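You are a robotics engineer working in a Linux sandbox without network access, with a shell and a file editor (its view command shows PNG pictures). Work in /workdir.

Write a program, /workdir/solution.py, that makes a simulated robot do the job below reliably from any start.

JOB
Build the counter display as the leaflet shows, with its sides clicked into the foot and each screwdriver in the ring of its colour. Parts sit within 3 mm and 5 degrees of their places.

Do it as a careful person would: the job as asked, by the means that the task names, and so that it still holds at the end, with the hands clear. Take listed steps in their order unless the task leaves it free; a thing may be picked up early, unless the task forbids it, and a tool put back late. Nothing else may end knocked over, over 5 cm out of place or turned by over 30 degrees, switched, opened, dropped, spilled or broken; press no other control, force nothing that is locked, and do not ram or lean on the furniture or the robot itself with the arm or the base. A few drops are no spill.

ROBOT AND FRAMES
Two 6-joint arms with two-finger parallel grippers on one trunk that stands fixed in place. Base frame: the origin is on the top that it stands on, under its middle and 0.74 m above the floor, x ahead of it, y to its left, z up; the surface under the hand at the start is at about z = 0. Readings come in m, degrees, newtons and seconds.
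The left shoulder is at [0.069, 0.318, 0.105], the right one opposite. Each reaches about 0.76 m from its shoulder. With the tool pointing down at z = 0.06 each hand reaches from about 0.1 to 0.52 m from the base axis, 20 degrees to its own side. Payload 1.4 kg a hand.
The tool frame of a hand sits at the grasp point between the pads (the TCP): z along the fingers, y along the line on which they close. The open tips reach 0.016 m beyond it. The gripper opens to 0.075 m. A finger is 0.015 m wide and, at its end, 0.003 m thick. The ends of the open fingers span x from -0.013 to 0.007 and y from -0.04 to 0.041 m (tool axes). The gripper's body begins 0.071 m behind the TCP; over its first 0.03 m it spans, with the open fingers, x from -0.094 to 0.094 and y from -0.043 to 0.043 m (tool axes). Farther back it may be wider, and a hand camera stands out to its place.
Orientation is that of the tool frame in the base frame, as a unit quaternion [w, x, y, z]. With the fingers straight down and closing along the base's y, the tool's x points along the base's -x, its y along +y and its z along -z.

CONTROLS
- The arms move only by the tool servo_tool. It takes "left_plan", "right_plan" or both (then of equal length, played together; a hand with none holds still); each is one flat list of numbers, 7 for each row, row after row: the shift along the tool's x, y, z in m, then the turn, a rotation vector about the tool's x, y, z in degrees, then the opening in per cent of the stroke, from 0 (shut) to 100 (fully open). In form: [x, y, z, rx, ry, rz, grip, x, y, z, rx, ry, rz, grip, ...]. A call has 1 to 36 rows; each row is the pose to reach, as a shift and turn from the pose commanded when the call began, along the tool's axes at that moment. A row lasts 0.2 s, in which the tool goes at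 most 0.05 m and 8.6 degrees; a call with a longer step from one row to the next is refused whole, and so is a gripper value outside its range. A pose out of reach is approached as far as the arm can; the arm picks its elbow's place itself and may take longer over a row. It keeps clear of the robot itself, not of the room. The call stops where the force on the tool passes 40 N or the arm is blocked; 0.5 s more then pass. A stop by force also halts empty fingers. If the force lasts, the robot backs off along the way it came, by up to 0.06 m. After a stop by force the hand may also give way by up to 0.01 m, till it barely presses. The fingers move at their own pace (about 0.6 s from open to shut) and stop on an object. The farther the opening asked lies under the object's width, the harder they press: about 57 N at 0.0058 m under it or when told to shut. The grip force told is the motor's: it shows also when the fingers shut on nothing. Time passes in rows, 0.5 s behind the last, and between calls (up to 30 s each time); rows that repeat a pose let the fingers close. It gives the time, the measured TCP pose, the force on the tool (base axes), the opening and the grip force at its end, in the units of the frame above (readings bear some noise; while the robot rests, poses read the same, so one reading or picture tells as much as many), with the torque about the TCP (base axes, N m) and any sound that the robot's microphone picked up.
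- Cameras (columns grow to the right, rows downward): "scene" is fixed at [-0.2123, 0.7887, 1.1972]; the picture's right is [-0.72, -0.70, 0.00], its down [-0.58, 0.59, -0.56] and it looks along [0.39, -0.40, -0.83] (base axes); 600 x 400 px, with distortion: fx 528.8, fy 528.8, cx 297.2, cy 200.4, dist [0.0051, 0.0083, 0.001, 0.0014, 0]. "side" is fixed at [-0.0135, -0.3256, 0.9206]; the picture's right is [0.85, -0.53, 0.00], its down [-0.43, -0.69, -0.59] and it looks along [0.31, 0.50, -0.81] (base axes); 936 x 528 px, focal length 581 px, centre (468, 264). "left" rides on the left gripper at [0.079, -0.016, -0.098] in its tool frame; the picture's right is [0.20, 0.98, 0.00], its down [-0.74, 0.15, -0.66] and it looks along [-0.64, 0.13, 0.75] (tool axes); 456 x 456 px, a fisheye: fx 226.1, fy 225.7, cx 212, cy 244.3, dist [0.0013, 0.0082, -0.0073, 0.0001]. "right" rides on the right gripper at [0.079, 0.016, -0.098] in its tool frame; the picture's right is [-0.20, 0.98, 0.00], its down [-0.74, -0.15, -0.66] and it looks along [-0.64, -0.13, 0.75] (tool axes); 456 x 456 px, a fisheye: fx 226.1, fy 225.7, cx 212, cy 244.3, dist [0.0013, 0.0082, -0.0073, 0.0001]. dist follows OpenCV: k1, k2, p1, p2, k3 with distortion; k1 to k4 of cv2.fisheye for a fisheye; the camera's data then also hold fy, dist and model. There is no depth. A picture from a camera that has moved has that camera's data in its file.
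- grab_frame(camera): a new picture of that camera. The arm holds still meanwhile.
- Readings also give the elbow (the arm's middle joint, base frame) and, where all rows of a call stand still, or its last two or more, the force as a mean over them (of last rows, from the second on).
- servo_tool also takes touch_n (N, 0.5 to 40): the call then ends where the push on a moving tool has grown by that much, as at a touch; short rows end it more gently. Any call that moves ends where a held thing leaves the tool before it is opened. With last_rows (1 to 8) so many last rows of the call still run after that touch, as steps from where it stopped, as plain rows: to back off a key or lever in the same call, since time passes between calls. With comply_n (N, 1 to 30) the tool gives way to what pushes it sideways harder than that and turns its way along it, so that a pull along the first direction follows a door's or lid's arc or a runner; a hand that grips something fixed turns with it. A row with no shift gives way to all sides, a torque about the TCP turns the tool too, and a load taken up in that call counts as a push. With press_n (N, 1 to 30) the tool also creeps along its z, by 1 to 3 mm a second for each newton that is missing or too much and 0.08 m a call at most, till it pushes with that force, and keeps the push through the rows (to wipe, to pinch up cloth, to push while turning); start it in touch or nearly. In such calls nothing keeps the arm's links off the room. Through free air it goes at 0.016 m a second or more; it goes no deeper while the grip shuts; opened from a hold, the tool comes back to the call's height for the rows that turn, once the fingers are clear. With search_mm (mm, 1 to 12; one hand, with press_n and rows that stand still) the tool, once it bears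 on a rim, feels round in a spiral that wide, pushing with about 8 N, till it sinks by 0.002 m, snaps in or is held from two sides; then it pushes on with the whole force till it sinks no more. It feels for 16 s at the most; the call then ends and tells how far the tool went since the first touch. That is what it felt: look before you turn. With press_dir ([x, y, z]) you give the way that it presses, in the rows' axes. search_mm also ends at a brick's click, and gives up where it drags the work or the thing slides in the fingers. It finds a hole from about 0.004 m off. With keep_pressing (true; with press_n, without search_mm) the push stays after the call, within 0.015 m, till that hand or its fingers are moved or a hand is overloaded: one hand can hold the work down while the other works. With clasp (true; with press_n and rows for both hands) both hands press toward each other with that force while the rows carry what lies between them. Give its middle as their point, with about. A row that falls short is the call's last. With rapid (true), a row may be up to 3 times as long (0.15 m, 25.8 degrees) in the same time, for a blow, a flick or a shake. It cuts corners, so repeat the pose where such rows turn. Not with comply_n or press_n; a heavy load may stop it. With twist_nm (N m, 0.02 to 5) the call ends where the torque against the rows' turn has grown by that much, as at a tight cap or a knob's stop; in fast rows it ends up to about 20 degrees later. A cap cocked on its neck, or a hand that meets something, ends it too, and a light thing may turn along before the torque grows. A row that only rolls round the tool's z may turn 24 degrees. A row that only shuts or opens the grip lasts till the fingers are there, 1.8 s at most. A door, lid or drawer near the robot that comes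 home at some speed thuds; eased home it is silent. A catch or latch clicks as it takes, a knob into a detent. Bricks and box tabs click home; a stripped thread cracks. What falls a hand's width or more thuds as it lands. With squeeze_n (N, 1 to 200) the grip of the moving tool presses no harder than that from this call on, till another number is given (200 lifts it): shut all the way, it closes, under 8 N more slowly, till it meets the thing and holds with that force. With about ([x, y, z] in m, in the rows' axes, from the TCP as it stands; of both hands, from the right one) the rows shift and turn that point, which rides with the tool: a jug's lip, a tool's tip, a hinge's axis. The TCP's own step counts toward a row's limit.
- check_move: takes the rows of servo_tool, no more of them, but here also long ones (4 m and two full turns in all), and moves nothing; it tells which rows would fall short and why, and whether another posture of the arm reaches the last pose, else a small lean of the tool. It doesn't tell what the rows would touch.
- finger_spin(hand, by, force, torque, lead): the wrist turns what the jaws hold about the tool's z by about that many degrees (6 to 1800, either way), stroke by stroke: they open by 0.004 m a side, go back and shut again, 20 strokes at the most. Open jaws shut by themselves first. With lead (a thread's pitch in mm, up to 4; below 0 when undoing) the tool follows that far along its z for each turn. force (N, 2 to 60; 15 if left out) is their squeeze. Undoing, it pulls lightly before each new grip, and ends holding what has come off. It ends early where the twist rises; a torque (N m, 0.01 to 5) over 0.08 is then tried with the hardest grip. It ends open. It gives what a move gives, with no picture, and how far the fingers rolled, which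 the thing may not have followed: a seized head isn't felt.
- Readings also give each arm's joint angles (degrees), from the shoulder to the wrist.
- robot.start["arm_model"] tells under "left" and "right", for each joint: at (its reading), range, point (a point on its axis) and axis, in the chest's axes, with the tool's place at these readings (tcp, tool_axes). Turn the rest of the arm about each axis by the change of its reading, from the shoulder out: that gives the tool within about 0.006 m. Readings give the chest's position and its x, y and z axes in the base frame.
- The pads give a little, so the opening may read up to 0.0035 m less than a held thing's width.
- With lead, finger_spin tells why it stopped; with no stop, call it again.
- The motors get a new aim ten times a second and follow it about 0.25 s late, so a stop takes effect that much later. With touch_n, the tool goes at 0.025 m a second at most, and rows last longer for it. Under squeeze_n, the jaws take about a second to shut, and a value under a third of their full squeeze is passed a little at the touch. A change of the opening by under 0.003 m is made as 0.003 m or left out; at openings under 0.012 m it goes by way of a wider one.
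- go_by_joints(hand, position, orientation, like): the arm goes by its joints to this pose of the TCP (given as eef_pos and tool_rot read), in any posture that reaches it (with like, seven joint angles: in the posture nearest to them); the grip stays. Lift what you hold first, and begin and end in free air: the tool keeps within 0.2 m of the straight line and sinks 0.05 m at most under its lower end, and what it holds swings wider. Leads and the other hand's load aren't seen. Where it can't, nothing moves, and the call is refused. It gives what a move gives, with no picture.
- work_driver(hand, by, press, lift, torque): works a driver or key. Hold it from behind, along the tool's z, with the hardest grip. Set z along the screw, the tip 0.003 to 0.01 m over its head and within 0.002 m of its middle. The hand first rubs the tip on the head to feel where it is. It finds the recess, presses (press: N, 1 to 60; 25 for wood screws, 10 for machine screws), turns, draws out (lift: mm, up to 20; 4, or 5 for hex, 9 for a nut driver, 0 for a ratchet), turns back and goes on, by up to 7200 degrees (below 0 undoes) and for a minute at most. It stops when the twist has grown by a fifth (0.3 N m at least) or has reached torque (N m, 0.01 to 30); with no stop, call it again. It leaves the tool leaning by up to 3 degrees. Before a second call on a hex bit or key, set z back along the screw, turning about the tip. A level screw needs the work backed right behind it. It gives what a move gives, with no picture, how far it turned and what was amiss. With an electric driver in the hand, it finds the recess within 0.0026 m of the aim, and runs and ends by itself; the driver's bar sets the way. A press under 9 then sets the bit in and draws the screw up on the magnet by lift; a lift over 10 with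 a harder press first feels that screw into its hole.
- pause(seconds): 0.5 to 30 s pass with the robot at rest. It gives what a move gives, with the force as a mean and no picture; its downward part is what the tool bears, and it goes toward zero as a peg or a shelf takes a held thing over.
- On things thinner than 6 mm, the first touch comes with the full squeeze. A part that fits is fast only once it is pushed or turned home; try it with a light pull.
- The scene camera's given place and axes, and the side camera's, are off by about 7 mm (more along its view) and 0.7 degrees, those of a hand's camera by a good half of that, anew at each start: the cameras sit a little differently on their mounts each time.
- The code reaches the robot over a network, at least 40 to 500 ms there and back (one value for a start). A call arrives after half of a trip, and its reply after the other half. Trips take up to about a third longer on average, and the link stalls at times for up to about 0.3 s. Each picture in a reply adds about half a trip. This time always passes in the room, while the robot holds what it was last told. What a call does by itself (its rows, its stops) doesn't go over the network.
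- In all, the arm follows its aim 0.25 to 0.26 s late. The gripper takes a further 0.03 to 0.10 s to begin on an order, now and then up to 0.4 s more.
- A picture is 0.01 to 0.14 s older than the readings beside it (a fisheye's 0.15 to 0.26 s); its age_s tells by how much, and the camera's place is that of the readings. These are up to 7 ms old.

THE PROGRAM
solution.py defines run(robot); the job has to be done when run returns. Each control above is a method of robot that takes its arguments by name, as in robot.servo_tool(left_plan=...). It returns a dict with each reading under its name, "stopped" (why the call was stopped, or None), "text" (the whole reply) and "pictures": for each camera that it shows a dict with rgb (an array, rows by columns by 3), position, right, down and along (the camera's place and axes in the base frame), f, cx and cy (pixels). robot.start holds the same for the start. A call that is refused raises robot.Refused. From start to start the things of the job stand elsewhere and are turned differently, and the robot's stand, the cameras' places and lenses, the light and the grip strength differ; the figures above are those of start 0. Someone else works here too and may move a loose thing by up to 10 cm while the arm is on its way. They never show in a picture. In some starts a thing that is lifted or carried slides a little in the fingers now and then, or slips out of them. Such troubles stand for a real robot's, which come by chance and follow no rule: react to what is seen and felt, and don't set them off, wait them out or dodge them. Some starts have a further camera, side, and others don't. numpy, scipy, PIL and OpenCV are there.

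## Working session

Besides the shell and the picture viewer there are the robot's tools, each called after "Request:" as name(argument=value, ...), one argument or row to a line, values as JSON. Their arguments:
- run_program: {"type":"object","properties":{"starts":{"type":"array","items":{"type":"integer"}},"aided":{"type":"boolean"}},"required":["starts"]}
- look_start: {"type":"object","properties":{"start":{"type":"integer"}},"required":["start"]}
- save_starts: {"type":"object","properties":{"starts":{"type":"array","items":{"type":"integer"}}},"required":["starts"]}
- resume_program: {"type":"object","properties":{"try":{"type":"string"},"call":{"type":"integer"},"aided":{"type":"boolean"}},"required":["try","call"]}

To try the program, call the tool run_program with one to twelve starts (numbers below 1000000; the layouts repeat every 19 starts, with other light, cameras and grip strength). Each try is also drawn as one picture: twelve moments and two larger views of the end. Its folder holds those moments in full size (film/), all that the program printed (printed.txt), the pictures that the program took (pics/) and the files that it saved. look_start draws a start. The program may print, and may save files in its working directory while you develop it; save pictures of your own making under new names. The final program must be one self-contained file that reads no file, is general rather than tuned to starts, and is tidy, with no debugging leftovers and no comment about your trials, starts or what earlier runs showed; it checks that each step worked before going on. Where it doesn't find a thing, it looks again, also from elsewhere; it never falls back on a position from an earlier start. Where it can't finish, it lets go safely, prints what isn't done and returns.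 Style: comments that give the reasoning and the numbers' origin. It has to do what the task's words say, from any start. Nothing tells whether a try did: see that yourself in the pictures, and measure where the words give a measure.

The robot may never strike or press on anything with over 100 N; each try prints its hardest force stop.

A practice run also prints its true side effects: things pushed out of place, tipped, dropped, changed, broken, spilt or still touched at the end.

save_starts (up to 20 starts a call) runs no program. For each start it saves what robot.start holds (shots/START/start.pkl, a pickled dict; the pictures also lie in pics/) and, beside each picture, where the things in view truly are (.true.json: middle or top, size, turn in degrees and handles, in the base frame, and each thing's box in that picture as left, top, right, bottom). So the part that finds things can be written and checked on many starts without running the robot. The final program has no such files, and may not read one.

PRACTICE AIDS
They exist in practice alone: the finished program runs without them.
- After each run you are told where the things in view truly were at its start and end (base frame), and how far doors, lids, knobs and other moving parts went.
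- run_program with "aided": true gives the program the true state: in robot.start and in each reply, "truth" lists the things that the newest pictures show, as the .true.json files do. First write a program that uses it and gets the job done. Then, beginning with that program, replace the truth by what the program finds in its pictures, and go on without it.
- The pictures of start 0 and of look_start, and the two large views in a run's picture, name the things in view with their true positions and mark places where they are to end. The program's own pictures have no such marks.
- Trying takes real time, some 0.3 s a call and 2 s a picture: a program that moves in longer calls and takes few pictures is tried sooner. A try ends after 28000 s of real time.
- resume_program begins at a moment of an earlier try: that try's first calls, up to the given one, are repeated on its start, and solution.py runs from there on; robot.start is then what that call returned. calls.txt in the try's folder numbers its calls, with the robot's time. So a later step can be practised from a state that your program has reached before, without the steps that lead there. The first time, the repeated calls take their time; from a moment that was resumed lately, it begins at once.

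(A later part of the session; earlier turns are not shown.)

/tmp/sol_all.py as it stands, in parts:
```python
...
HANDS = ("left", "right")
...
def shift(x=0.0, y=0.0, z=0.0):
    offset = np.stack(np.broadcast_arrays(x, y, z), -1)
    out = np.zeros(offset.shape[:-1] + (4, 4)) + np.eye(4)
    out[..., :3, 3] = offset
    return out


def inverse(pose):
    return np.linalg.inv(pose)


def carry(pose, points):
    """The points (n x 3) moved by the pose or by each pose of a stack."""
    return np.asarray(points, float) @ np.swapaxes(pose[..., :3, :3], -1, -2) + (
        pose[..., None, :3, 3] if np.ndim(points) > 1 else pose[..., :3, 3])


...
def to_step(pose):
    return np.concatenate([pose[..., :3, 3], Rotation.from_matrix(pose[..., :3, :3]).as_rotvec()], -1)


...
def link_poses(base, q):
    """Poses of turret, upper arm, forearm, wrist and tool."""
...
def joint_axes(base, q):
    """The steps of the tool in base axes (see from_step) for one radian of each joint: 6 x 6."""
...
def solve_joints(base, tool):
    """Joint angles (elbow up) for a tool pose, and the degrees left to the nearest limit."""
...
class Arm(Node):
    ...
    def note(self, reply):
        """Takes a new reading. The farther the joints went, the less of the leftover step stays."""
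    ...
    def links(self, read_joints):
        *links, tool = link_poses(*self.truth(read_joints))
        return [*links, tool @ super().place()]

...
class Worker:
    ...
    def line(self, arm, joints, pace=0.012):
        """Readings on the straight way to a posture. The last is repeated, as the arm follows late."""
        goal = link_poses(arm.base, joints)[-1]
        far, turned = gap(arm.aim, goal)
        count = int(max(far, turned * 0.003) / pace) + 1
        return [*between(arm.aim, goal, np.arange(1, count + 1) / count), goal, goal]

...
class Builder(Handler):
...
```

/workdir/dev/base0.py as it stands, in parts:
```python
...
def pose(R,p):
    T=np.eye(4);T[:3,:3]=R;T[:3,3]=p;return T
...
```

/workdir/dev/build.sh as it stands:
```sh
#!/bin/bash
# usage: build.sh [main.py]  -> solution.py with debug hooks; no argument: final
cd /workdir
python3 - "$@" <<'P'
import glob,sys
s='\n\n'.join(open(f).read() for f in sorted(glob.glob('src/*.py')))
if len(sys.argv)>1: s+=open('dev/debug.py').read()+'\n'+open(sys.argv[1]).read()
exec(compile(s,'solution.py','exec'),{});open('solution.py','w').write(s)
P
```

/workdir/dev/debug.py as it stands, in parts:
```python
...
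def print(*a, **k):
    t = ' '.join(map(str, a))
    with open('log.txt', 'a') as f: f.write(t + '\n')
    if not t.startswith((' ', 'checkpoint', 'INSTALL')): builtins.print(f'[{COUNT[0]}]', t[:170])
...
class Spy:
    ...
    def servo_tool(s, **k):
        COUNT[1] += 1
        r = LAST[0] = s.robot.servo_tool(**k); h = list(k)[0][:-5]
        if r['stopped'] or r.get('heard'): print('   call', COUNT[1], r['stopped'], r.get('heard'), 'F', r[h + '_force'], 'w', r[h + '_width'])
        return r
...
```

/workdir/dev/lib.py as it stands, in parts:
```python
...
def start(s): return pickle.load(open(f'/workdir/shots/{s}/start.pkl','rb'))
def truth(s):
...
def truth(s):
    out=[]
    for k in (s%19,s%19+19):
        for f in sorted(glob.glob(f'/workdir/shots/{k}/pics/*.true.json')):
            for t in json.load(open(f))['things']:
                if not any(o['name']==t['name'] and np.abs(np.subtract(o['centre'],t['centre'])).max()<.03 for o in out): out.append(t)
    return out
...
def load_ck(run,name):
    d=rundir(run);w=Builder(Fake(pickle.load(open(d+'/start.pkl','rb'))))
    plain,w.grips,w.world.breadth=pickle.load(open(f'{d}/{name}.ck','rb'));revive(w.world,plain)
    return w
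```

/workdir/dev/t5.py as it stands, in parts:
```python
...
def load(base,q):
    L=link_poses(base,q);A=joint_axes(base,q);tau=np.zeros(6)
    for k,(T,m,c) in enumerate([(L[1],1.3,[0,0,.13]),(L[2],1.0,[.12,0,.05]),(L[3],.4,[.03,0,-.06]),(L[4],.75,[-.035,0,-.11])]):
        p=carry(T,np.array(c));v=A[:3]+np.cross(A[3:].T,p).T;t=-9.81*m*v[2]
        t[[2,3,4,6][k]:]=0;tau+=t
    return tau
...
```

```bash
cd /workdir; cat > dev/x9.py <<'P'
def run(robot):
    s = robot.start
    print(' joints', s['left_joint angles'], s['left_eef_pos'])
    class R: pass
    r = R(); r.start = pickle.load(open('/workdir/runs/032_start50/start.pkl', 'rb'))
    w = Builder(r); arm = w.arms['left']; arm.note(s); print(' mine', arm.read_joints); arm.aim = arm.read
    def probe(q, n=6):
        qs = np.linspace(arm.read_joints, q, n + 1)[1:]
        steps = to_step(inverse(arm.aim) @ link_poses(arm.base, qs)[-1])
        rows = np.c_[steps[:, :3], np.degrees(steps[:, 3:]), np.full(len(steps), 0.)]
        r = robot.check_move(left_plan=rows.ravel().tolist())
        print(' ', np.round(q), r['text'][:600])
    for q in ([57.22, -28.61, 116.98, 65.71, 70.77, -111.81], [57.08, -30.29, 144.86, 39.15, 70.72, -112.18], [57.22, -28.61, 116.98, 65.71, 60, -111.81], [57.22, -28.61, 116.98, 65.71, 70.77, -100], [57.22, -28.61, 116.98, 55, 70.77, -111.81]):
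        probe(np.array(q))
    w.robot = robot; w.grips['left'] = 0
    for q in ([57.25, -26.82, 110.14, 70.84, 70.78, -111.73], [57.22, -28.61, 116.98, 65.71, 70.77, -111.81]):
        reads = w.line(arm, np.array(q))
        steps = to_step(inverse(arm.aim) @ np.array(reads)); rows = np.c_[steps[:, :3], np.degrees(steps[:, 3:]), np.full(len(steps), 0.)]
        r = robot.servo_tool(left_plan=rows.ravel().tolist()); arm.note(r); arm.aim = reads[-1]
        print(' ', q, arm.read_joints, r['text'][:900])
P
dev/build.sh dev/x9.py
```

```text
(no output)
```

Request:
resume_program(
  try="032_start50",
  call=346,
)

```text
start 50: the program ran to its end; ended at 766 s after 7 calls; force stops 0; side effects: cd red is still touched; picture: runs/033_start50/film.png
truly, at the start (base frame, m): display foot middle [0.336, 0.272, 0.013], turned -82.0 degrees; display sign middle [0.243, -0.081, 0.06], turned 0.0 degrees; green stubby screwdriver middle [0.13, 0.425, 0.013], turned -23.0 degrees; orange stubby screwdriver middle [0.193, 0.544, 0.013], turned 19.0 degrees; two-hole rail middle [0.202, 0.238, 0.007], turned -89.0 degrees; red screwdriver middle [0.376, 0.531, 0.013], turned 89.0 degrees; blue screwdriver middle [0.393, 0.589, 0.013], turned 85.0 degrees; yellow screwdriver middle [0.405, 0.468, 0.013], turned 95.0 degrees; three-hole rail middle [0.471, 0.24, 0.007], turned -89.0 degrees; stepped display side middle [0.203, 0.059, 0.101], turned -90.0 degrees; stepped display side middle [0.203, -0.011, 0.101], turned -90.0 degrees; clear model cover middle [0.425, -0.27, 0.012], turned -90.0 degrees; toothed ratchet wheel middle [0.275, -0.26, 0.025], turned -90.0 degrees; wide bronze bush middle [0.27, -0.35, 0.005], turned -90.0 degrees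; yellow selector cam middle [0.265, -0.173, 0.029], turned -20.0 degrees; display leaflet middle [0.616, 0.215, 0.133], turned -89.0 degrees
truly, at the end (base frame, m): display foot middle [0.336, 0.272, 0.013], turned -82.0 degrees; display sign middle [0.386, 0.277, 0.216], turned -82.0 degrees; green stubby screwdriver middle [0.13, 0.425, 0.013], turned -23.0 degrees; orange stubby screwdriver middle [0.193, 0.544, 0.013], turned 19.0 degrees; two-hole rail middle [0.298, 0.267, 0.081], turned -82.0 degrees; red screwdriver middle [0.34, 0.35, 0.263], turned -105.0 degrees; blue screwdriver middle [0.349, 0.274, 0.136], turned -52.0 degrees; yellow screwdriver middle [0.357, 0.202, 0.136], turned -62.0 degrees; three-hole rail middle [0.348, 0.274, 0.129], turned -83.0 degrees; stepped display side middle [0.321, 0.381, 0.102], turned -83.0 degrees; stepped display side middle [0.35, 0.163, 0.102], turned -82.0 degrees; ratchet model base middle [0.325, -0.52, 0.037], turned -90.0 degrees; wide bronze bush middle [0.27, -0.35, 0.005], turned -90.0 degrees; toothed ratchet wheel middle [0.275, -0.26, 0.025], turned -90.0 degrees; green model pawl middle [0.317, -0.723, 0.011], turned -82.0 degrees; display leaflet middle [0.616, 0.215, 0.133], turned -89.0 degrees
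truly, parts that move: brown mailer right inner wall turns from 90 (shut) to 0 (open) degrees: -0 at the start, -0 to -0 on the way, -0 at the end
```

```bash
cd /workdir; cat runs/033_start50/log.txt | cut -c1-1000
```

```text
 joints [-62.2, -26.8, 0.0, 114.7, 51.8, 53.2, 56.0] [0.2882, 0.4568, 0.2524]
 mine [ 62.21 -26.81 114.75  51.65  36.74 -56.12]
  [  57.  -29.  117.   66.   71. -112.] every row is in reach
  [  57.  -30.  145.   39.   71. -112.] every row is in reach
  [  57.  -29.  117.   66.   60. -112.] every row is in reach
  [  57.  -29.  117.   66.   71. -100.] every row is in reach
  [  57.  -29.  117.   55.   71. -112.] every row is in reach
  [57.25, -26.82, 110.14, 70.84, 70.78, -111.73] [ 57.3  -26.99 110.08  72.65  70.84 -97.14] time: 764.4
left_eef_pos: [0.2999, 0.3564, 0.352]
left_tool_rot: [0.032, 0.75, -0.295, 0.591]
left_force: [-12.9, 10.8, 0.0]
left_mean force: [-12.93, 11.49, 0.2]
left_moment: [1.43, -0.63, -0.54]
left_width: 0.027
left_grasp_force: 56.6
left_joint angles: [-57.3, -26.8, 0.0, 109.9, 72.9, 19.1, 96.8]
left_elbow: [0.006, 0.2161, 0.341]
right_eef_pos: [0.2439, -0.476, 0.2855]
right_tool_rot: [0.43, 0.334, 0.821, -0.173]
right_force: [0.1, 1.2, 0.2]
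right_mean force: [0.36, 0.42, 0.2]
right_moment: [-0.01, -0.02, 0.02]
right_width: 0.0182
right_grasp_force: 0.1
right_joint angles: [-43.5, -34.5, 0.0, 105.6, 53.8, 90.5, 0.6]
right_elbow: [-0.0341, -0.2111, 0.323]
left joints allow a turn about the tool's z of: [250.0, 0.0]
chest position: [0.0001, -0.0, 0.105]
chest axes: [[1.0, 0.0, 0.0], [0.0, 1.0, 0.0], [0.0, 0.0, 1.0]]
  [57.22, -28.61, 116.98, 65.71, 70.77, -111.81] [ 56.86 -29.21 117.17  64.29  70.61 -97.63] time: 766.0
left_eef_pos: [0.3019, 0.3571, 0.329]
left_tool_rot: [0.012, 0.742, -0.31, 0.594]
left_force: [-13.1, 8.7, -1.6]
left_mean force: [-13.42, 11.53, -0.25]
left_moment: [1.54, -0.71, -0.6]
left_width: 0.027
left_grasp_force: 56.2
left_joint angles: [-56.9, -29.1, 0.0, 117.1, 64.4, 19.4, 97.5]
left_elbow: [0.001, 0.209, 0.3361]
right_eef_pos: [0.2439, -0.476, 0.2855]
right_tool_rot: [0.43, 0.334, 0.821, -0.173]
right_force: [0.3, 0.6, 0.4]
right_mean force: [0.57, -0.39, 0.25]
right_moment: [-0.02, -0.02, 0.02]
right_width: 0.0182
right_grasp_force: 0.0
right_joint angles: [-43.5, -34.5, 0.0, 105.6, 53.8, 90.5, 0.6]
right_elbow: [-0.0339, -0.2109, 0.3221]
left joints allow a turn about the tool's z of: [250.0, 0.0]
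chest position: [0.0001, -0.0, 0.105]
chest axes: [[1.0, 0.0, 0.0], [0.0, 1.0, 0.0], [0.0, 0.0, 1.0]]
```

```bash
cd /workdir; ls runs/033_start50/film; cat > dev/t71.py <<'P'
from lib import *
w=load_ck('032_start50','blue');arm=w.arms['left']
for q in ([57.3,-26.99,110.08,72.65,70.84,-97.14],[56.86,-29.21,117.17,64.29,70.61,-97.63],[57.22, -28.61, 116.98, 65.71, 70.77, -111.81]):
    L=arm.links(np.array(q));cam=L[-1]@arm.camera.pose@shift(z=-.012)
    print(q,'cam in fore',carry(inverse(L[2]),cam[:3,3])*1e3,'in wrist',carry(inverse(L[3]),cam[:3,3])*1e3,'base',cam[:3,3])
P
cd dev; python3 t71.py
```

```text
00_0s.png
01_35s.png
02_62s.png
03_109s.png
04_143s.png
05_179s.png
06_228s.png
07_290s.png
08_369s.png
09_522s.png
10_648s.png
11_766s.png
[57.3, -26.99, 110.08, 72.65, 70.84, -97.14] cam in fore [ 268.46 -107.86   88.48] in wrist [  27.99 -107.86   24.04] base [0.26 0.36 0.46]
[56.86, -29.21, 117.17, 64.29, 70.61, -97.63] cam in fore [ 265.32 -108.16   91.31] in wrist [  29.1  -108.16   23.38] base [0.26 0.36 0.43]
[57.22, -28.61, 116.98, 65.71, 70.77, -111.81] cam in fore [ 298.59 -103.93   90.11] in wrist [  60.   -103.93   13.33] base [0.27 0.39 0.43]
```

View /workdir/runs/033_start50/film.png

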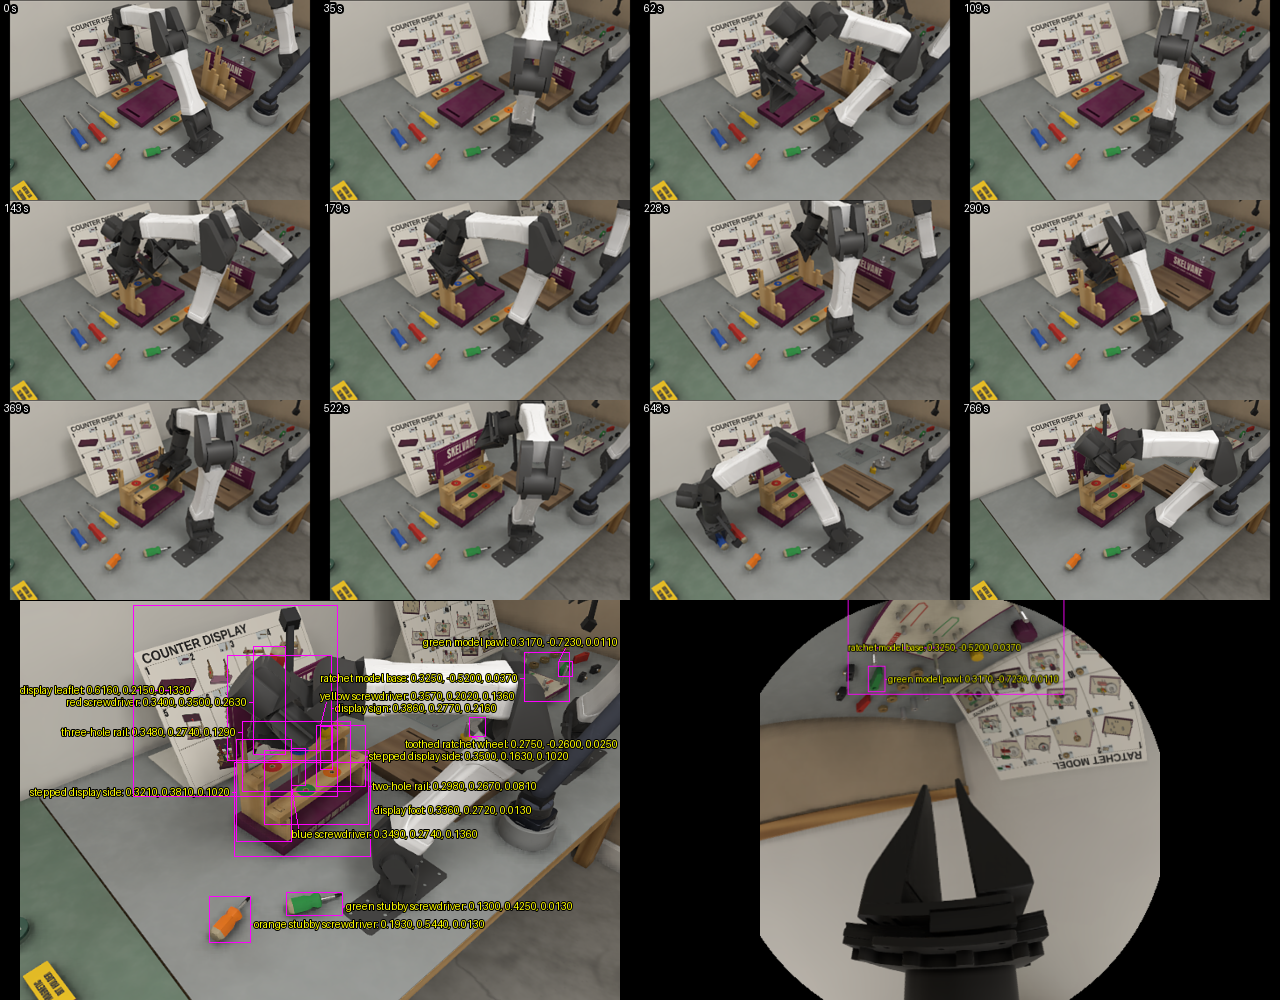

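```bash
cd /workdir; cat > dev/t72.py <<'P'
from lib import *
st=pickle.load(open('/workdir/runs/032_start50/start.pkl','rb'))
for h in HANDS:
    m=st['arm_model'][h]
    print(h,[ (j['at'],j['range']) for j in m['joints']] if 'joints' in m else m)
out=[]
for f in sorted(glob.glob('/workdir/runs/03[012]*/look*.pkl')):
    name,data,plain=pickle.load(open(f,'rb'))
    for d in plain[0]:
        if 'read_joints' in d and d['name']==name:
            base=d['base'];aim=solve_joints(base,d['aim'])[0]
            out.append((name=='left',*d['read_joints'],*aim,len(out)));
            q=d['read_joints']
            if abs(q[5])>88: print(f[14:],name,q.round(),(aim-q).round(1))
P
cd dev; python3 t72.py | awk 'NR<3 || ($1!=p){print} {p=$1}' | awk '{k=substr($1,1,11) $2 int($8/3)} k!=q{print} {q=k}' | cut -c1-260 | head -70
```

```text
left {'at': [0.4, 25.46, 0.0, 78.28, 76.96, 90.2, 0.49], 'range': [[-148.0, 173.0], [-88.0, 118.0], [0.0, 0.0], [2.0, 175.0], [-88.0, 88.0], [2.0, 178.0], [-118.0, 118.0]], 'point': [[0.06, 0.3, -0.0409], [0.08, 0.2998, 0.0], [0.08, 0.2998, 0.0], [0.1935, 0.29
right {'at': [0.36, 26.63, 0.0, 73.29, 81.88, 89.69, 0.45], 'range': [[-148.0, 173.0], [-88.0, 118.0], [0.0, 0.0], [2.0, 175.0], [-88.0, 88.0], [2.0, 178.0], [-118.0, 118.0]], 'point': [[0.06, -0.3, -0.0409], [0.08, -0.2998, 0.0], [0.08, -0.2998, 0.0], [0.1983
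030_start11/look063.pkl right [ 31.   1. 105.  71.  -3. 105.] [ 0.   0.   0.  -0.1 -0.  -0. ]
030_start11/look091.pkl right [  74.   47.   63.   65.   26. -106.] [-0.  0.  0.  0. -0. -0.]
030_start11/look109.pkl left [-74.  21.  68.  74. -61. 111.] [-0.   0.1 -0.1  0.1 -0.  -0.1]
030_start11/look111.pkl left [-74.  21.  70.  74. -60. 109.] [-0.   0.1 -0.  -0.1 -0.1  0. ]
030_start11/look127.pkl left [-74.   6.  92.  70. -60. 107.] [ 0.  -0.3  0.  -0.2  0.1  0.1]
030_start11/look147.pkl left [-16.   2. 134.  72.  12. -89.] [0. 0. 0. 0. 0. 0.]
030_start11/look148.pkl left [-17.  -1. 131.  78.  12. -90.] [-0. -0.  0.  0. -0. -0.]
030_start13/look040.pkl left [ -2.  -1. 104.  74.  29. -94.] [-0.  -0.   0.2 -0.1 -0.  -0.1]
030_start13/look089.pkl left [ 68. -15. 128.  63.  18. -95.] [0. 0. 0. 0. 0. 0.]
030_start13/look106.pkl left [-49. -22. 110.  70. -62. 111.] [-0.1  0.  -0.   0.1 -0.  -0.1]
030_start13/look107.pkl right [  39.  -15.  115.   19.  -47. -104.] [0. 0. 0. 0. 0. 0.]
030_start13/look108.pkl left [-49. -23. 113.  68. -62. 111.] [-0.  -0.  -0.   0.1  0.  -0.1]
030_start13/look109.pkl right [  39.  -15.  115.   19.  -47. -105.] [ 0.  -0.   0.  -0.   0.1  0.1]
030_start13/look110.pkl left [-49. -23. 115.  67. -61. 110.] [-0.1 -0.3  0.6 -0.7 -0.2  0.1]
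030_start13/look111.pkl right [  39.  -15.  115.   19.  -47. -105.] [ 0.  -0.1  0.1 -0.1  0.1  0.2]
030_start13/look114.pkl left [-58. -20. 130.  64. -63.  92.] [ 0.  0.  0. -0. -0.  0.]
030_start13/look122.pkl left [  44.  -22.  114.   70.   68. -108.] [ 0.1  0.1 -0.2  0.3  0.   0.2]
030_start13/look135.pkl left [  82.    1.  122.   53.    7. -103.] [ 0. -0.  0.  0.  0.  0.]
030_start13/look141.pkl left [ 95.   9. 132.  37.  32. -91.] [0. 0. 0. 0. 0. 0.]
030_start13/look144.pkl right [  54.    1.  113.   31.  -40. -103.] [ 0.  0.  0. -0.  0.  0.]
030_start13/look168.pkl right [ 66.  -8. 120.   9.   9.  91.] [ 0. -0. -0.  0.  0. -0.]
030_start15/look040.pkl left [ -3.  27.  88.  60.  30. -92.] [-0. -0.  0. -0. -0.  0.]
030_start15/look043.pkl left [ -9.  31.  93.  50.  29. -98.] [ 0.   0.   0.1 -0.1  0.1  0. ]
030_start15/look088.pkl left [-58. -13. 104.  75. -62. 108.] [ 0.   0.  -0.1  0.2  0.1 -0.1]
030_start15/look089.pkl right [ 38. -11. 124. -16. -56. -97.] [ 0.  0. -0. -0.  0.  0.]
030_start15/look090.pkl left [-58. -14. 106.  73. -62. 107.] [-0.   0.   0.   0.1 -0.  -0.2]
030_start15/look091.pkl right [ 38. -11. 124. -16. -56. -97.] [ 0.  0. -0. -0.  0.  0.]
030_start15/look092.pkl left [-58. -12. 108.  73. -62. 104.] [-0.1 -0.5  0.5 -0.7  0.2  0.5]
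030_start15/look093.pkl right [ 38. -11. 124. -16. -56. -97.] [-0. -0. -0.  0. -0. -0.]
030_start15/look100.pkl left [  28.  -15.  104.   79.   61. -101.] [ 0.1 -0.1  0.2 -0.2  0.1 -0. ]
030_start15/look113.pkl left [ 43. -11. 107.  80.  69. -93.] [ 0.1 -0.2  0.1 -0.5  0.  -0.5]
030_start15/look117.pkl left [ 43. -11. 111.  76.  68. -90.] [ 0.  -0.5  0.5 -0.9 -0.1 -0.4]
030_start15/look126.pkl left [  29.   30.   83.   66.   -1. -101.] [ 0. -0.  0. -0.  0.  0.]
030_start15/look132.pkl left [ 40.  33.  94.  52.  26. -90.] [ 0. -0.  0. -0.  0.  0.]
030_start15/look135.pkl right [ 64.  -4. 129.  -1. -19. -96.] [-0. -0.  0.  0. -0.  0.]
030_start21/look012.pkl left [ 31.  15. 102.  78.  16.  91.] [ 0. -0.  0. -0.  0.  0.]
030_start21/look044.pkl left [ -1.  28.  88.  61. -28.  92.] [-0. -0.  0.  0.  0.  0.]
030_start21/look049.pkl right [ 62.   8. 125. -36.  -9.  97.] [0. 0. 0. 0. 0. 0.]
030_start21/look071.pkl right [ -13.  -12.  102.   80.  -68. -108.] [-0.  0.  0.  0. -0.  0.]
030_start21/look095.pkl left [  28.  -24.  111.   70.   63. -111.] [-0.1  0.1 -0.2  0.3 -0.1  0.2]
030_start21/look108.pkl left [ 46. -19. 112.  75.  72. -97.] [ 0.1  0.1 -0.1  0.2  0.   0.2]
030_start21/look110.pkl left [ 45. -20. 116.  72.  71. -98.] [ 0.2  0.1 -0.1  0.4 -0.   0.3]
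030_start21/look121.pkl left [ 58. -13. 108.  76.  72. -95.] [ 0.1  0.3 -0.2  0.6 -0.   0.6]
030_start21/look123.pkl left [ 58. -13. 110.  76.  71. -93.] [ 0.  -0.1  0.2 -0.4  0.1 -0.3]
030_start21/look155.pkl left [48. 38. 70. 69.  1. 91.] [ 0.  0.  0.  0.  0. -0.]
030_start21/look172.pkl right [61.  6. 95. 13. -5. 89.] [0. 0. 0. 0. 0. 0.]
030_start24/look035.pkl left [ -9.  30.  81.  66.  22. -95.] [-0. -0.  0. -0. -0. -0.]
030_start24/look036.pkl left [-12.  33.  86.  58.  22. -99.] [-0.  0.  0. -0.  0.  0.]
030_start24/look040.pkl left [ -4.  36.  92.  52.  32. -90.] [-0.  0.  0.  0. -0. -0.]
030_start24/look053.pkl left [ -14.  -13.  116.   67.    5. -103.] [ 0.  -0.1  0.2 -0.2  0.1  0.1]
030_start24/look057.pkl left [ -14.  -14.  123.   61.    6. -103.] [-0.1  0.1  0.2 -0.3 -0.3  0.1]
030_start24/look079.pkl left [-65.  -1.  97.  73. -67.  99.] [-0.   0.1 -0.1  0.1 -0.  -0. ]
030_start24/look081.pkl left [-65.  -4. 103.  66. -67. 103.] [ 0.   0.  -0.   0.   0.1 -0. ]
030_start24/look083.pkl left [-65.  -6. 107.  61. -67. 105.] [-0.2  0.6 -0.4  1.   0.  -1. ]
030_start24/look093.pkl left [  13.   -9.  102.   74.   71. -104.] [-0.  -0.   0.  -0.1 -0.  -0.1]
030_start24/look094.pkl right [ 71.   0. 127. -42.  51.  93.] [ 0. -0.  0.  0.  0.  0.]
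030_start24/look095.pkl left [  13.   -9.  105.   72.   71. -103.] [-0.  -0.   0.   0.  -0.1  0. ]
030_start24/look096.pkl right [ 71.   0. 127. -42.  51.  93.] [ 0. -0.  0.  0.  0.  0.]
030_start24/look097.pkl left [  13.   -8.  107.   71.   71. -102.] [ 0.  -0.2  0.1  0.5 -0.1  0.6]
030_start24/look098.pkl right [ 71.   0. 127. -42.  51.  93.] [-0. -0. -0.  0. -0.  0.]
030_start24/look104.pkl left [  29.  -13.  102.   79.   63. -103.] [-0.  -0.1  0.  -0.1  0.  -0.1]
030_start27/look012.pkl left [ 69.  -7. 130.  72.  56.  90.] [-0.  0.  0. -0. -0. -0.]
030_start27/look044.pkl left [  4.  -3. 105.  74. -31.  89.] [-0.2  0.  -0.1  0.   0.1 -0.2]
030_start27/look059.pkl right [ 71.  16. 123. -31.  12.  99.] [ 0.  0.  0. -0.  0.  0.]
030_start27/look070.pkl left [-24. -31. 114.  17.  29.  95.] [ 0.  0.  0. -0. -0.  0.]
030_start27/look092.pkl left [  39.  -26.  115.   66.   68. -109.] [-0.  -0.1 -0.  -0.1 -0.1 -0.1]
030_start27/look099.pkl left [  77.   29.   77.   63.   20. -106.] [ 0.  0. -0.  0.  0.  0.]
030_start27/look116.pkl left [  65.  -22.  108.   68.   60. -108.] [-0.  -0.   0.1 -0.2 -0.  -0.6]Exception ignored on flushing sys.stdout:
BrokenPipeError: [Errno 32] Broken pipe
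```

```bash
cd /workdir; cat > dev/t71.py <<'P'
from lib import *
w=load_ck('032_start50','blue');arm=w.arms['left']
print(np.degrees(arm.errors[:12]))
for q,F,M in (([57.3,-26.99,110.08,72.65,70.84,-97.14],[-12.93,11.49,.2],[1.43,-.63,-.54]),([56.86,-29.21,117.17,64.29,70.61,-97.63],[-13.42,11.53,-.25],[1.54,-.71,-.6])):
    q=np.array(q);p=link_poses(arm.base,q)[-1][:3,3];F=np.array(F)
    print(np.r_[F,np.array(M)+np.cross(p,F)]@joint_axes(arm.base,q), arm.truth(q)[1])
P
cd dev; python3 t71.py; python3 t72.py 2>/dev/null | grep "start50\|start27" | cut -c1-130; cd ..; python3 -c "
import cv2
a=cv2.imread('runs/033_start50/film/11_766s.png');print(a.shape);cv2.imwrite('v/a.png',cv2.resize(a[:260,120:440],None,fx=4,fy=4,interpolation=cv2.INTER_CUBIC))"
```

```text
[-0.06 -0.29 -0.8   7.61 -1.64  1.29  0.    0.09  0.17 -0.3   0.13  0.66]
[ 2.95 -0.91 -1.57 -1.76 -0.38  1.51] [ 57.24 -27.19 110.01  80.14  69.15 -95.83]
[ 2.96 -1.12 -1.62 -1.84 -0.41  1.67] [ 56.8  -29.42 117.13  71.77  68.92 -96.32]
030_start27/look012.pkl left [ 69.  -7. 130.  72.  56.  90.] [-0.  0.  0. -0. -0. -0.]
030_start27/look013.pkl left [ 69.  -7. 130.  72.  56.  90.] [-0.  0.  0. -0. -0. -0.]
030_start27/look044.pkl left [  4.  -3. 105.  74. -31.  89.] [-0.2  0.  -0.1  0.   0.1 -0.2]
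030_start27/look046.pkl left [  4.  -3. 108.  71. -31.  89.] [-0.  -0.1  0.1 -0.1  0.   0.1]
030_start27/look048.pkl left [  4.  -3. 111.  67. -31.  89.] [ 0.   0.3  0.2 -0.1  0.2 -0.2]
030_start27/look059.pkl right [ 71.  16. 123. -31.  12.  99.] [ 0.  0.  0. -0.  0.  0.]
030_start27/look061.pkl right [ 71.  16. 123. -31.  12.  99.] [ 0.   0.   0.1 -0.3  0.  -0.1]
030_start27/look063.pkl right [ 71.  16. 123. -31.  12.  99.] [-0.   0.   0.1 -0.3  0.  -0.2]
030_start27/look064.pkl right [ 72.  16. 123. -31.  12.  99.] [-0.   0.   0.1 -0.3 -0.  -0.2]
030_start27/look070.pkl left [-24. -31. 114.  17.  29.  95.] [ 0.  0.  0. -0. -0.  0.]
030_start27/look092.pkl left [  39.  -26.  115.   66.   68. -109.] [-0.  -0.1 -0.  -0.1 -0.1 -0.1]
030_start27/look094.pkl left [  40.  -26.  119.   64.   68. -105.] [ 0. -0.  0. -0. -0. -0.]
030_start27/look096.pkl left [  40.  -26.  122.   62.   68. -105.] [-0.   0.1 -0.  -0.2 -0.2  0.2]
030_start27/look099.pkl left [  77.   29.   77.   63.   20. -106.] [ 0.  0. -0.  0.  0.  0.]
030_start27/look100.pkl left [  75.   33.   83.   54.   18. -107.] [ 0.  -0.1  0.1 -0.2  0.1  0. ]
030_start27/look101.pkl left [  73.   35.   86.   47.   18. -109.] [ 0. -0.  0. -0.  0. -0.]
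030_start27/look102.pkl left [  73.   33.   82.   53.   18. -109.] [ 0.  -0.   0.1 -0.1  0.1  0.1]
030_start27/look116.pkl left [  65.  -22.  108.   68.   60. -108.] [-0.  -0.   0.1 -0.2 -0.  -0.6]
030_start27/look118.pkl left [  66.  -22.  108.   68.   59. -109.] [-0.2 -0.1  0.2 -0.4  0.  -0.8]
030_start27/look121.pkl left [114. -17. 134.  55.  26.  89.] [ 0.  0.  0.  0.  0. -0.]
030_start27/look157.pkl left [  61.   19.   97.   57.   -2. -103.] [0. 0. 0. 0. 0. 0.]
030_start27/look158.pkl left [  61.   20.   96.   58.   -3. -103.] [ 0.  0.  0.  0. -0.  0.]
030_start27/look161.pkl left [ 74.  22. 109.  41.  26. -90.] [-0.  0. -0.  0. -0.  0.]
030_start27/look162.pkl left [ 74.  21. 105.  48.  26. -90.] [-0.  0.  0. -0.  0. -0.]
032_start50/look039.pkl left [  1.  29.  96.  47.  33. -91.] [ 0.  -0.1 -0.1  0.1 -0.1  0.1]
032_start50/look040.pkl left [ -1.  30.  99.  42.  33. -93.] [-0.  0.  0.  0. -0.  0.]
032_start50/look041.pkl left [ -1.  28.  97.  47.  33. -93.] [ 0.   0.  -0.1  0.  -0.   0. ]
032_start50/look042.pkl left [  6.  -3. 105.  70.  32. -93.] [-0.1 -0.2  0.2 -0.   0.  -0. ]
032_start50/look044.pkl left [  6.  -4. 109.  67.  32. -92.] [-0.1 -0.   0.1 -0.1  0.  -0.1]
032_start50/look046.pkl left [  6.  -5. 112.  64.  32. -93.] [ 0.1  0.4 -0.   0.   0.1  0.2]
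032_start50/look085.pkl left [-56. -19. 111.  63. -67. 107.] [-0.  -0.  -0.  -0.1  0.   0.1]
032_start50/look086.pkl right [  32.   12.   87.   28.  -72. -105.] [ 0. -0.  0. -0. -0.  0.]
032_start50/look087.pkl left [-56. -19. 114.  61. -67. 106.] [-0.  -0.1  0.1 -0.1 -0.   0.1]
032_start50/look088.pkl right [  32.   12.   87.   28.  -72. -105.] [-0.  0. -0.  0. -0. -0.]
032_start50/look089.pkl left [-57. -20. 117.  58. -67. 107.] [ 0.1 -0.2  0.5 -0.6  0.1  0.3]
032_start50/look090.pkl right [  32.   12.   87.   28.  -72. -104.] [-0.   0.1 -0.2  0.5 -0.1 -0.5]
032_start50/look091.pkl right [  32.   12.   87.   28.  -72. -104.] [-0.  -0.  -0.   0.2  0.1 -0.3]
032_start50/look098.pkl left [-46. -26. 116.  64. -67. 108.] [-0.   0.1 -0.1  0.1 -0.  -0. ]
032_start50/look100.pkl left [-45. -26. 118.  62. -67. 107.] [-0.   0.  -0.   0.1  0.  -0.1]
032_start50/look102.pkl left [-45. -26. 120.  62. -66. 106.] [-0.  -0.3  0.6 -0.7 -0.3  0.3]
032_start50/look113.pkl left [ 47.   4. 117.  45.  25.  97.] [-0.  0. -0.  0.  0.  0.]
032_start50/look114.pkl left [ 48.   2. 118.  43.  22. 100.] [ 0. -0.  0.  0.  0.  0.]
032_start50/look115.pkl left [ 48.   2. 118.  43.  22. 100.] [ 0. -0.  0.  0.  0.  0.]
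(400, 640, 3)
```

View /workdir/v/a.png

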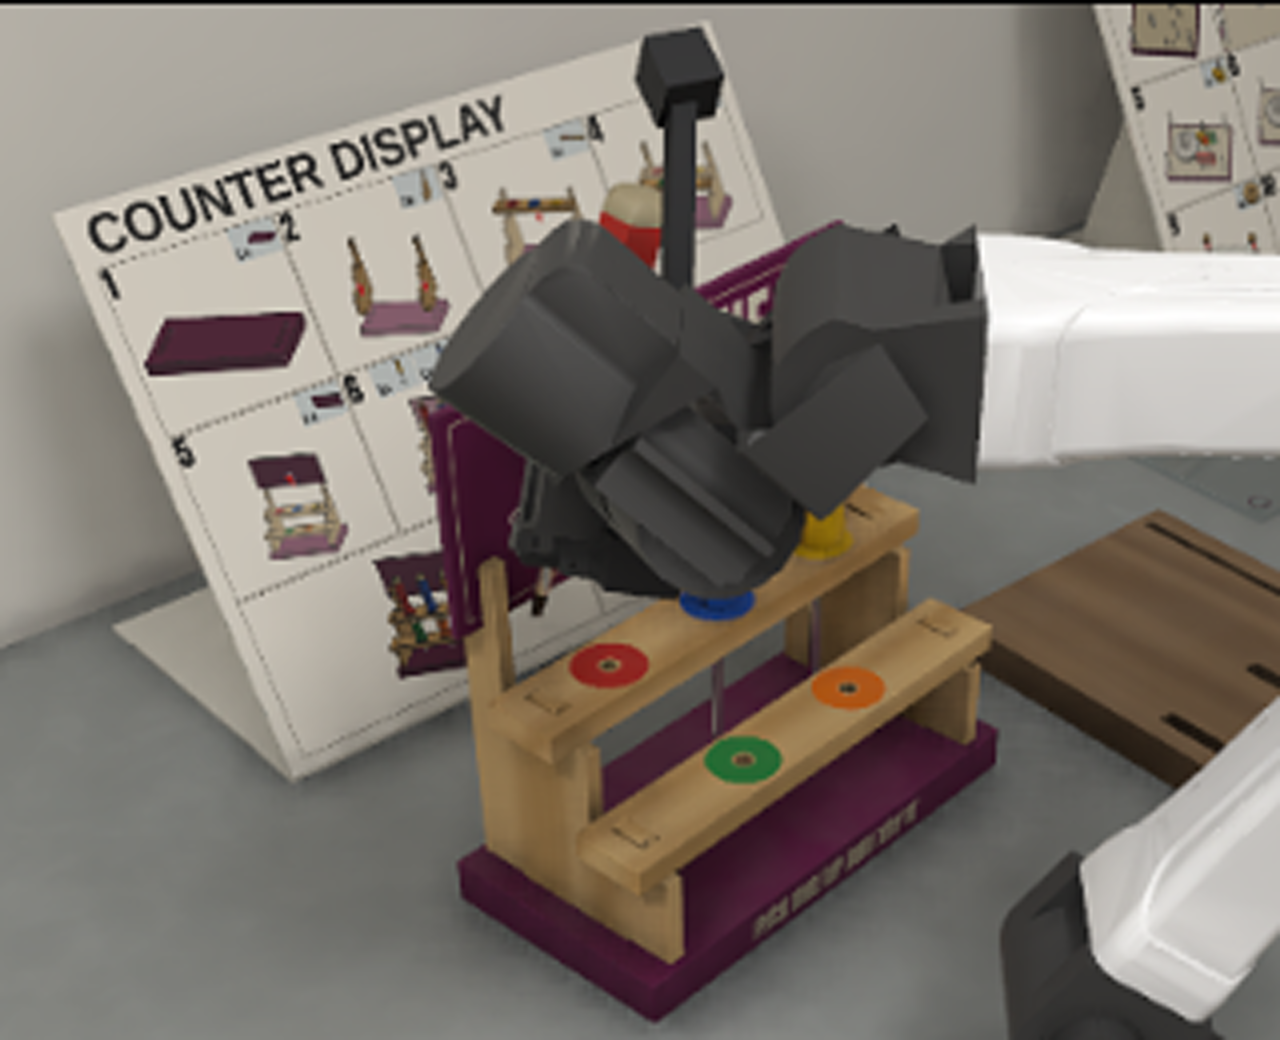

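```bash
cd /workdir; cat > dev/x9.py <<'P'
def run(robot):
    s = robot.start
    class R: pass
    r = R(); r.start = pickle.load(open('/workdir/runs/032_start50/start.pkl', 'rb'))
    w = Builder(r); arm = w.arms['left']; arm.note(s); print(' mine', arm.read_joints); arm.aim = arm.read
    w.robot = robot; w.grips['left'] = 0
    def to(q):
        q0 = solve_joints(arm.base, arm.aim)[0]; n = int(np.abs(q - q0).max() / 3) + 2
        reads = list(link_poses(arm.base, np.linspace(q0, q, n)[1:])[-1]); reads += reads[-1:] * 2
        steps = to_step(inverse(arm.aim) @ np.array(reads)); rows = np.c_[steps[:, :3], np.degrees(steps[:, 3:]), np.full(len(steps), 0.)]
        r = robot.servo_tool(left_plan=rows.ravel().tolist()); arm.note(r); arm.aim = reads[-1]
        p = arm.read[:3, 3]; F = np.array(r['left_force'])
        print(' ', q, 'lag', (q - arm.read_joints).round(1), 'tau', (np.r_[F, r['left_moment'] + np.cross(p, F)] @ joint_axes(arm.base, arm.read_joints)).round(1), r['stopped'], r['left_eef_pos'])
    for q in ([62, -30, 95, 60, 37, -56], [62, -30, 95, 70, 60, -80], [57, -30, 95, 70, 71, -85], [57, -30, 95, 70, 71, -95], [57, -30, 95, 70, 71, -103], [57, -30, 95, 70, 71, -112], [57, -30, 95, 70, 60, -112], [57, -30, 95, 70, 71, -112],
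              [57, -28.5, 102, 70, 71, -112], [57.25, -26.82, 110.14, 70.84, 70.78, -111.73], [57.22, -28.61, 116.98, 65.71, 70.77, -111.81]):
        to(np.array(q, float))
P
dev/build.sh dev/x9.py
```

```text
(no output)
```

Request:
resume_program(
  try="032_start50",
  call=346,
)

```text
start 50: the program ran to its end; ended at 780 s after 11 calls; force stops 0; side effects: cd red is still touched; picture: runs/034_start50/film.png
truly, at the start (base frame, m): display foot middle [0.336, 0.272, 0.013], turned -82.0 degrees; display sign middle [0.243, -0.081, 0.06], turned 0.0 degrees; green stubby screwdriver middle [0.13, 0.425, 0.013], turned -23.0 degrees; orange stubby screwdriver middle [0.193, 0.544, 0.013], turned 19.0 degrees; two-hole rail middle [0.202, 0.238, 0.007], turned -89.0 degrees; red screwdriver middle [0.376, 0.531, 0.013], turned 89.0 degrees; blue screwdriver middle [0.393, 0.589, 0.013], turned 85.0 degrees; yellow screwdriver middle [0.405, 0.468, 0.013], turned 95.0 degrees; three-hole rail middle [0.471, 0.24, 0.007], turned -89.0 degrees; stepped display side middle [0.203, 0.059, 0.101], turned -90.0 degrees; stepped display side middle [0.203, -0.011, 0.101], turned -90.0 degrees; clear model cover middle [0.425, -0.27, 0.012], turned -90.0 degrees; toothed ratchet wheel middle [0.275, -0.26, 0.025], turned -90.0 degrees; wide bronze bush middle [0.27, -0.35, 0.005], turned -90.0 degrees; yellow selector cam middle [0.265, -0.173, 0.029], turned -20.0 degrees; display leaflet middle [0.616, 0.215, 0.133], turned -89.0 degrees
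truly, at the end (base frame, m): display foot middle [0.336, 0.272, 0.013], turned -82.0 degrees; display sign middle [0.386, 0.277, 0.216], turned -82.0 degrees; green stubby screwdriver middle [0.13, 0.425, 0.013], turned -23.0 degrees; orange stubby screwdriver middle [0.193, 0.544, 0.013], turned 19.0 degrees; two-hole rail middle [0.298, 0.267, 0.081], turned -82.0 degrees; red screwdriver middle [0.338, 0.352, 0.262], turned -105.0 degrees; blue screwdriver middle [0.349, 0.274, 0.136], turned -52.0 degrees; yellow screwdriver middle [0.357, 0.202, 0.136], turned -62.0 degrees; three-hole rail middle [0.348, 0.274, 0.129], turned -83.0 degrees; stepped display side middle [0.321, 0.381, 0.102], turned -83.0 degrees; stepped display side middle [0.35, 0.163, 0.102], turned -82.0 degrees; ratchet model base middle [0.325, -0.52, 0.037], turned -90.0 degrees; wide bronze bush middle [0.27, -0.35, 0.005], turned -90.0 degrees; toothed ratchet wheel middle [0.275, -0.26, 0.025], turned -90.0 degrees; green model pawl middle [0.317, -0.723, 0.011], turned -82.0 degrees; display leaflet middle [0.616, 0.215, 0.133], turned -89.0 degrees
```

```bash
cd /workdir; cat runs/034_start50/log.txt | cut -c1-1000
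```

```text
 mine [ 62.21 -26.81 114.75  51.65  36.74 -56.12]
  [ 62. -30.  95.  60.  37. -56.] lag [-0.6 -0.3  0.1 -0.7 -0.5 -0.1] tau [ 0.3  0.4  0.4  0.1 -0.2  0.1] None [0.2772, 0.4359, 0.3642]
  [ 62. -30.  95.  70.  60. -80.] lag [ 0.2  0.1  0.  -0.4  0.6  0.2] tau [ 0.  -0.2  0.1  0.2  0.  -0. ] None [0.2831, 0.3663, 0.4003]
  [ 57. -30.  95.  70.  71. -85.] lag [-0.6 -0.6  1.3 -2.9  0.2 -1.7] tau [ 1.1  0.5 -0.5 -0.3  0.1 -0.2] None [0.2801, 0.3269, 0.428]
  [ 57. -30.  95.  70.  71. -95.] lag [-0.5 -0.2  0.6 -1.2 -0.2 -0.7] tau [ 0.2  0.1  0.  -0.  -0.  -0. ] None [0.2836, 0.3315, 0.434]
  [  57.  -30.   95.   70.   71. -103.] lag [-0.3 -0.2  0.6 -0.5 -0.3 -5.7] tau [ 0.5 -0.7 -0.5 -0.5 -0.1  0.6] None [0.285, 0.333, 0.4362]
  [  57.  -30.   95.   70.   71. -112.] lag [ -0.3  -0.1   0.3   0.   -0.1 -14.2] tau [ 1.3 -1.  -0.9 -1.4 -0.4  1.6] None [0.2853, 0.3338, 0.436]
  [  57.  -30.   95.   70.   60. -112.] lag [-0.6  0.1  0.1  1.2 -0.5 -6.8] tau [ 0.2 -0.5  0.2 -0.4 -0.5  1. ] None [0.2952, 0.3613, 0.4185]
  [  57.  -30.   95.   70.   71. -112.] lag [  0.1   0.6  -0.4  -0.9   0.5 -13.4] tau [ 1.7 -1.2 -1.  -1.3 -0.4  1.6] None [0.2844, 0.3304, 0.4322]
  [  57.   -28.5  102.    70.    71.  -112. ] lag [ -0.3  -0.    0.6  -0.9   0.4 -14.6] tau [ 1.6 -1.1 -1.2 -1.5 -0.4  1.5] None [0.2945, 0.3482, 0.3987]
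  [  57.25  -26.82  110.14   70.84   70.78 -111.73] lag [ -0.4  -0.1   0.8  -1.8   0.6 -15.4] tau [ 1.6 -1.  -0.7 -1.4 -0.7  1.6] None [0.3001, 0.3587, 0.353]
  [  57.22  -28.61  116.98   65.71   70.77 -111.81] lag [ -0.1  -0.1   0.4  -0.5   0.4 -15. ] tau [ 2.6 -0.9 -1.1 -1.7 -0.6  1.6] None [0.3015, 0.3592, 0.3273]
```

```bash
cd /workdir; cat > dev/t73.py <<'P'
from lib import *
for d in sorted(glob.glob('/workdir/runs/03[012]*')):
    run=os.path.basename(d)
    try: w=load_ck(run,'blue')
    except Exception as e: continue
    print(run,[ (a.camera.pose[:3,3]*1e3).round() for a in w.arms.values()],[np.degrees(a.errors[3:6]).round(1) for a in w.arms.values()])
P
cd dev; python3 t73.py
```

```text
030_start11 [array([ 73., -14., -98.]), array([  86.,   17., -101.])] [array([-1.7, -1.3, -1.8]), array([-5.2, -0.1, -2. ])]
030_start13 [array([ 78., -16., -99.]), array([ 81.,  13., -99.])] [array([2. , 1.2, 1.1]), array([ 1.9,  2.2, -3.3])]
030_start15 [array([  82.,  -14., -103.]), array([ 73.,  16., -96.])] [array([ 1.2,  0.3, -2.3]), array([ 4.4, -1.2,  0. ])]
030_start21 [array([ 72., -16., -91.]), array([ 82.,  15., -99.])] [array([ 3.1, -2. , -1.5]), array([-0.6, -0.7, -0.5])]
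030_start24 [array([  83.,  -17., -100.]), array([  82.,   18., -104.])] [array([ 1.2, -1.5,  1.3]), array([ 1.3, -0.5, -0.2])]
030_start27 [array([ 81., -15., -97.]), array([ 81.,  17., -99.])] [array([ 5.9,  0.5, -2. ]), array([-2.9,  0.8,  0.1])]
030_start31 [array([ 83., -18., -99.]), array([ 80.,  15., -97.])] [array([ 7.3, -1.6,  1.2]), array([-0.5,  0.7, -0.6])]
030_start37 [array([ 81., -14., -94.]), array([ 80.,  16., -96.])] [array([ 0.4,  0.6, -2.9]), array([ 0.9, -3.4,  1.8])]
031_start14 [array([ 83., -12., -93.]), array([ 78.,  13., -96.])] [array([-5.6,  1. ,  1.1]), array([1.4, 0.3, 4. ])]
032_start16 [array([ 78., -17., -97.]), array([ 77.,  13., -96.])] [array([ 0.8, -2. ,  1.5]), array([-3.1,  0.5, -1.5])]
032_start17 [array([  81.,  -18., -102.]), array([  81.,   18., -102.])] [array([0.4, 0.4, 2.3]), array([ 1.6, -1.1, -1.7])]
032_start19 [array([ 81., -20., -99.]), array([  85.,   17., -100.])] [array([-1.1,  0.1,  1.6]), array([-0.4, -2.8, -4. ])]
032_start20 [array([  82.,  -19., -105.]), array([  80.,   17., -100.])] [array([ 1. ,  0.2, -0.1]), array([1.3, 1.2, 0.8])]
032_start22 [array([ 77., -17., -96.]), array([  81.,   19., -108.])] [array([-0.2,  1. ,  2.8]), array([-4.6, -1.3,  0.9])]
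032_start25 [array([ 75., -10., -95.]), array([  86.,   17., -103.])] [array([ 1.8,  0.5, -0.6]), array([ 2.3,  0.1, -1.2])]
032_start26 [array([ 74., -16., -92.]), array([ 76.,  16., -93.])] [array([-1.4,  0.4,  0.4]), array([-0.5, -2.7, -0. ])]
032_start28 [array([ 76., -16., -95.]), array([ 78.,  17., -92.])] [array([-0.2, -0. , -4.3]), array([-2.2, -0.1,  1.7])]
032_start29 [array([ 82., -19., -95.]), array([ 74.,  13., -98.])] [array([3.2, 0.9, 0.3]), array([ 0.8,  0.1, -3.2])]
032_start42 [array([ 80., -14., -96.]), array([  79.,   21., -100.])] [array([2.1, 0.3, 2.4]), array([-2.3, -0.9,  0.1])]
032_start43 [array([ 79., -13., -98.]), array([ 79.,  17., -93.])] [array([ 1.3, -1.5,  1.4]), array([ 1.3, -0.5, -0.1])]
032_start50 [array([ 80., -12., -92.]), array([ 71.,  16., -93.])] [array([ 7.6, -1.6,  1.3]), array([-0.4,  0.6, -1. ])]
```

```bash
cd /workdir; python3 - <<'P'
s=open('dev/x9.py').read()
i=s.index('    for q in ([62')
s=s[:i]+'''    to(np.array([62., -30, 90, 60, 37, -56]))
    for q in ([57, -30, 85, 70, 71], [57, -30, 85, 70, 60], [57, -30, 85, 70, 50], [57, -30, 85, 70, 30], [57, -30, 85, 50, 71], [57, -30, 95, 30, 71], [57, -30, 95, 30, 60], [20, -30, 85, 70, 71], [20, -30, 85, 70, 60], [90, -30, 85, 70, 71]):
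        to(np.r_[q, -70.]); to(np.r_[q, -115.])
        to(np.r_[q, -70.])
'''
s=s.replace("        print(' ', q, 'lag'","        if q[5] < -100: print(' ', q, 'lag'")
open('dev/x9.py','w').write(s)
P
dev/build.sh dev/x9.py
```

```text
(no output)
```

Request:
resume_program(
  try="032_start50",
  call=346,
)

```text
start 50: the program ran to its end; ended at 873 s after 31 calls; force stops 0; side effects: cd red is still touched; picture: runs/035_start50/film.png
truly, at the start (base frame, m): display foot middle [0.336, 0.272, 0.013], turned -82.0 degrees; display sign middle [0.243, -0.081, 0.06], turned 0.0 degrees; green stubby screwdriver middle [0.13, 0.425, 0.013], turned -23.0 degrees; orange stubby screwdriver middle [0.193, 0.544, 0.013], turned 19.0 degrees; two-hole rail middle [0.202, 0.238, 0.007], turned -89.0 degrees; red screwdriver middle [0.376, 0.531, 0.013], turned 89.0 degrees; blue screwdriver middle [0.393, 0.589, 0.013], turned 85.0 degrees; yellow screwdriver middle [0.405, 0.468, 0.013], turned 95.0 degrees; three-hole rail middle [0.471, 0.24, 0.007], turned -89.0 degrees; stepped display side middle [0.203, 0.059, 0.101], turned -90.0 degrees; stepped display side middle [0.203, -0.011, 0.101], turned -90.0 degrees; clear model cover middle [0.425, -0.27, 0.012], turned -90.0 degrees; toothed ratchet wheel middle [0.275, -0.26, 0.025], turned -90.0 degrees; wide bronze bush middle [0.27, -0.35, 0.005], turned -90.0 degrees; yellow selector cam middle [0.265, -0.173, 0.029], turned -20.0 degrees; display leaflet middle [0.616, 0.215, 0.133], turned -89.0 degrees
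truly, at the end (base frame, m): display foot middle [0.336, 0.272, 0.013], turned -82.0 degrees; display sign middle [0.386, 0.277, 0.216], turned -82.0 degrees; green stubby screwdriver middle [0.13, 0.425, 0.013], turned -23.0 degrees; orange stubby screwdriver middle [0.193, 0.544, 0.013], turned 19.0 degrees; two-hole rail middle [0.298, 0.267, 0.081], turned -82.0 degrees; red screwdriver middle [0.263, 0.458, 0.428], turned -35.0 degrees; blue screwdriver middle [0.349, 0.274, 0.136], turned -52.0 degrees; yellow screwdriver middle [0.357, 0.202, 0.136], turned -62.0 degrees; three-hole rail middle [0.348, 0.274, 0.129], turned -83.0 degrees; stepped display side middle [0.321, 0.381, 0.102], turned -83.0 degrees; stepped display side middle [0.35, 0.163, 0.102], turned -82.0 degrees; ratchet model base middle [0.325, -0.52, 0.037], turned -90.0 degrees; wide bronze bush middle [0.27, -0.35, 0.005], turned -90.0 degrees; toothed ratchet wheel middle [0.275, -0.26, 0.025], turned -90.0 degrees; green model pawl middle [0.317, -0.723, 0.011], turned -82.0 degrees; clear model cover middle [0.425, -0.27, 0.012], turned -90.0 degrees
```

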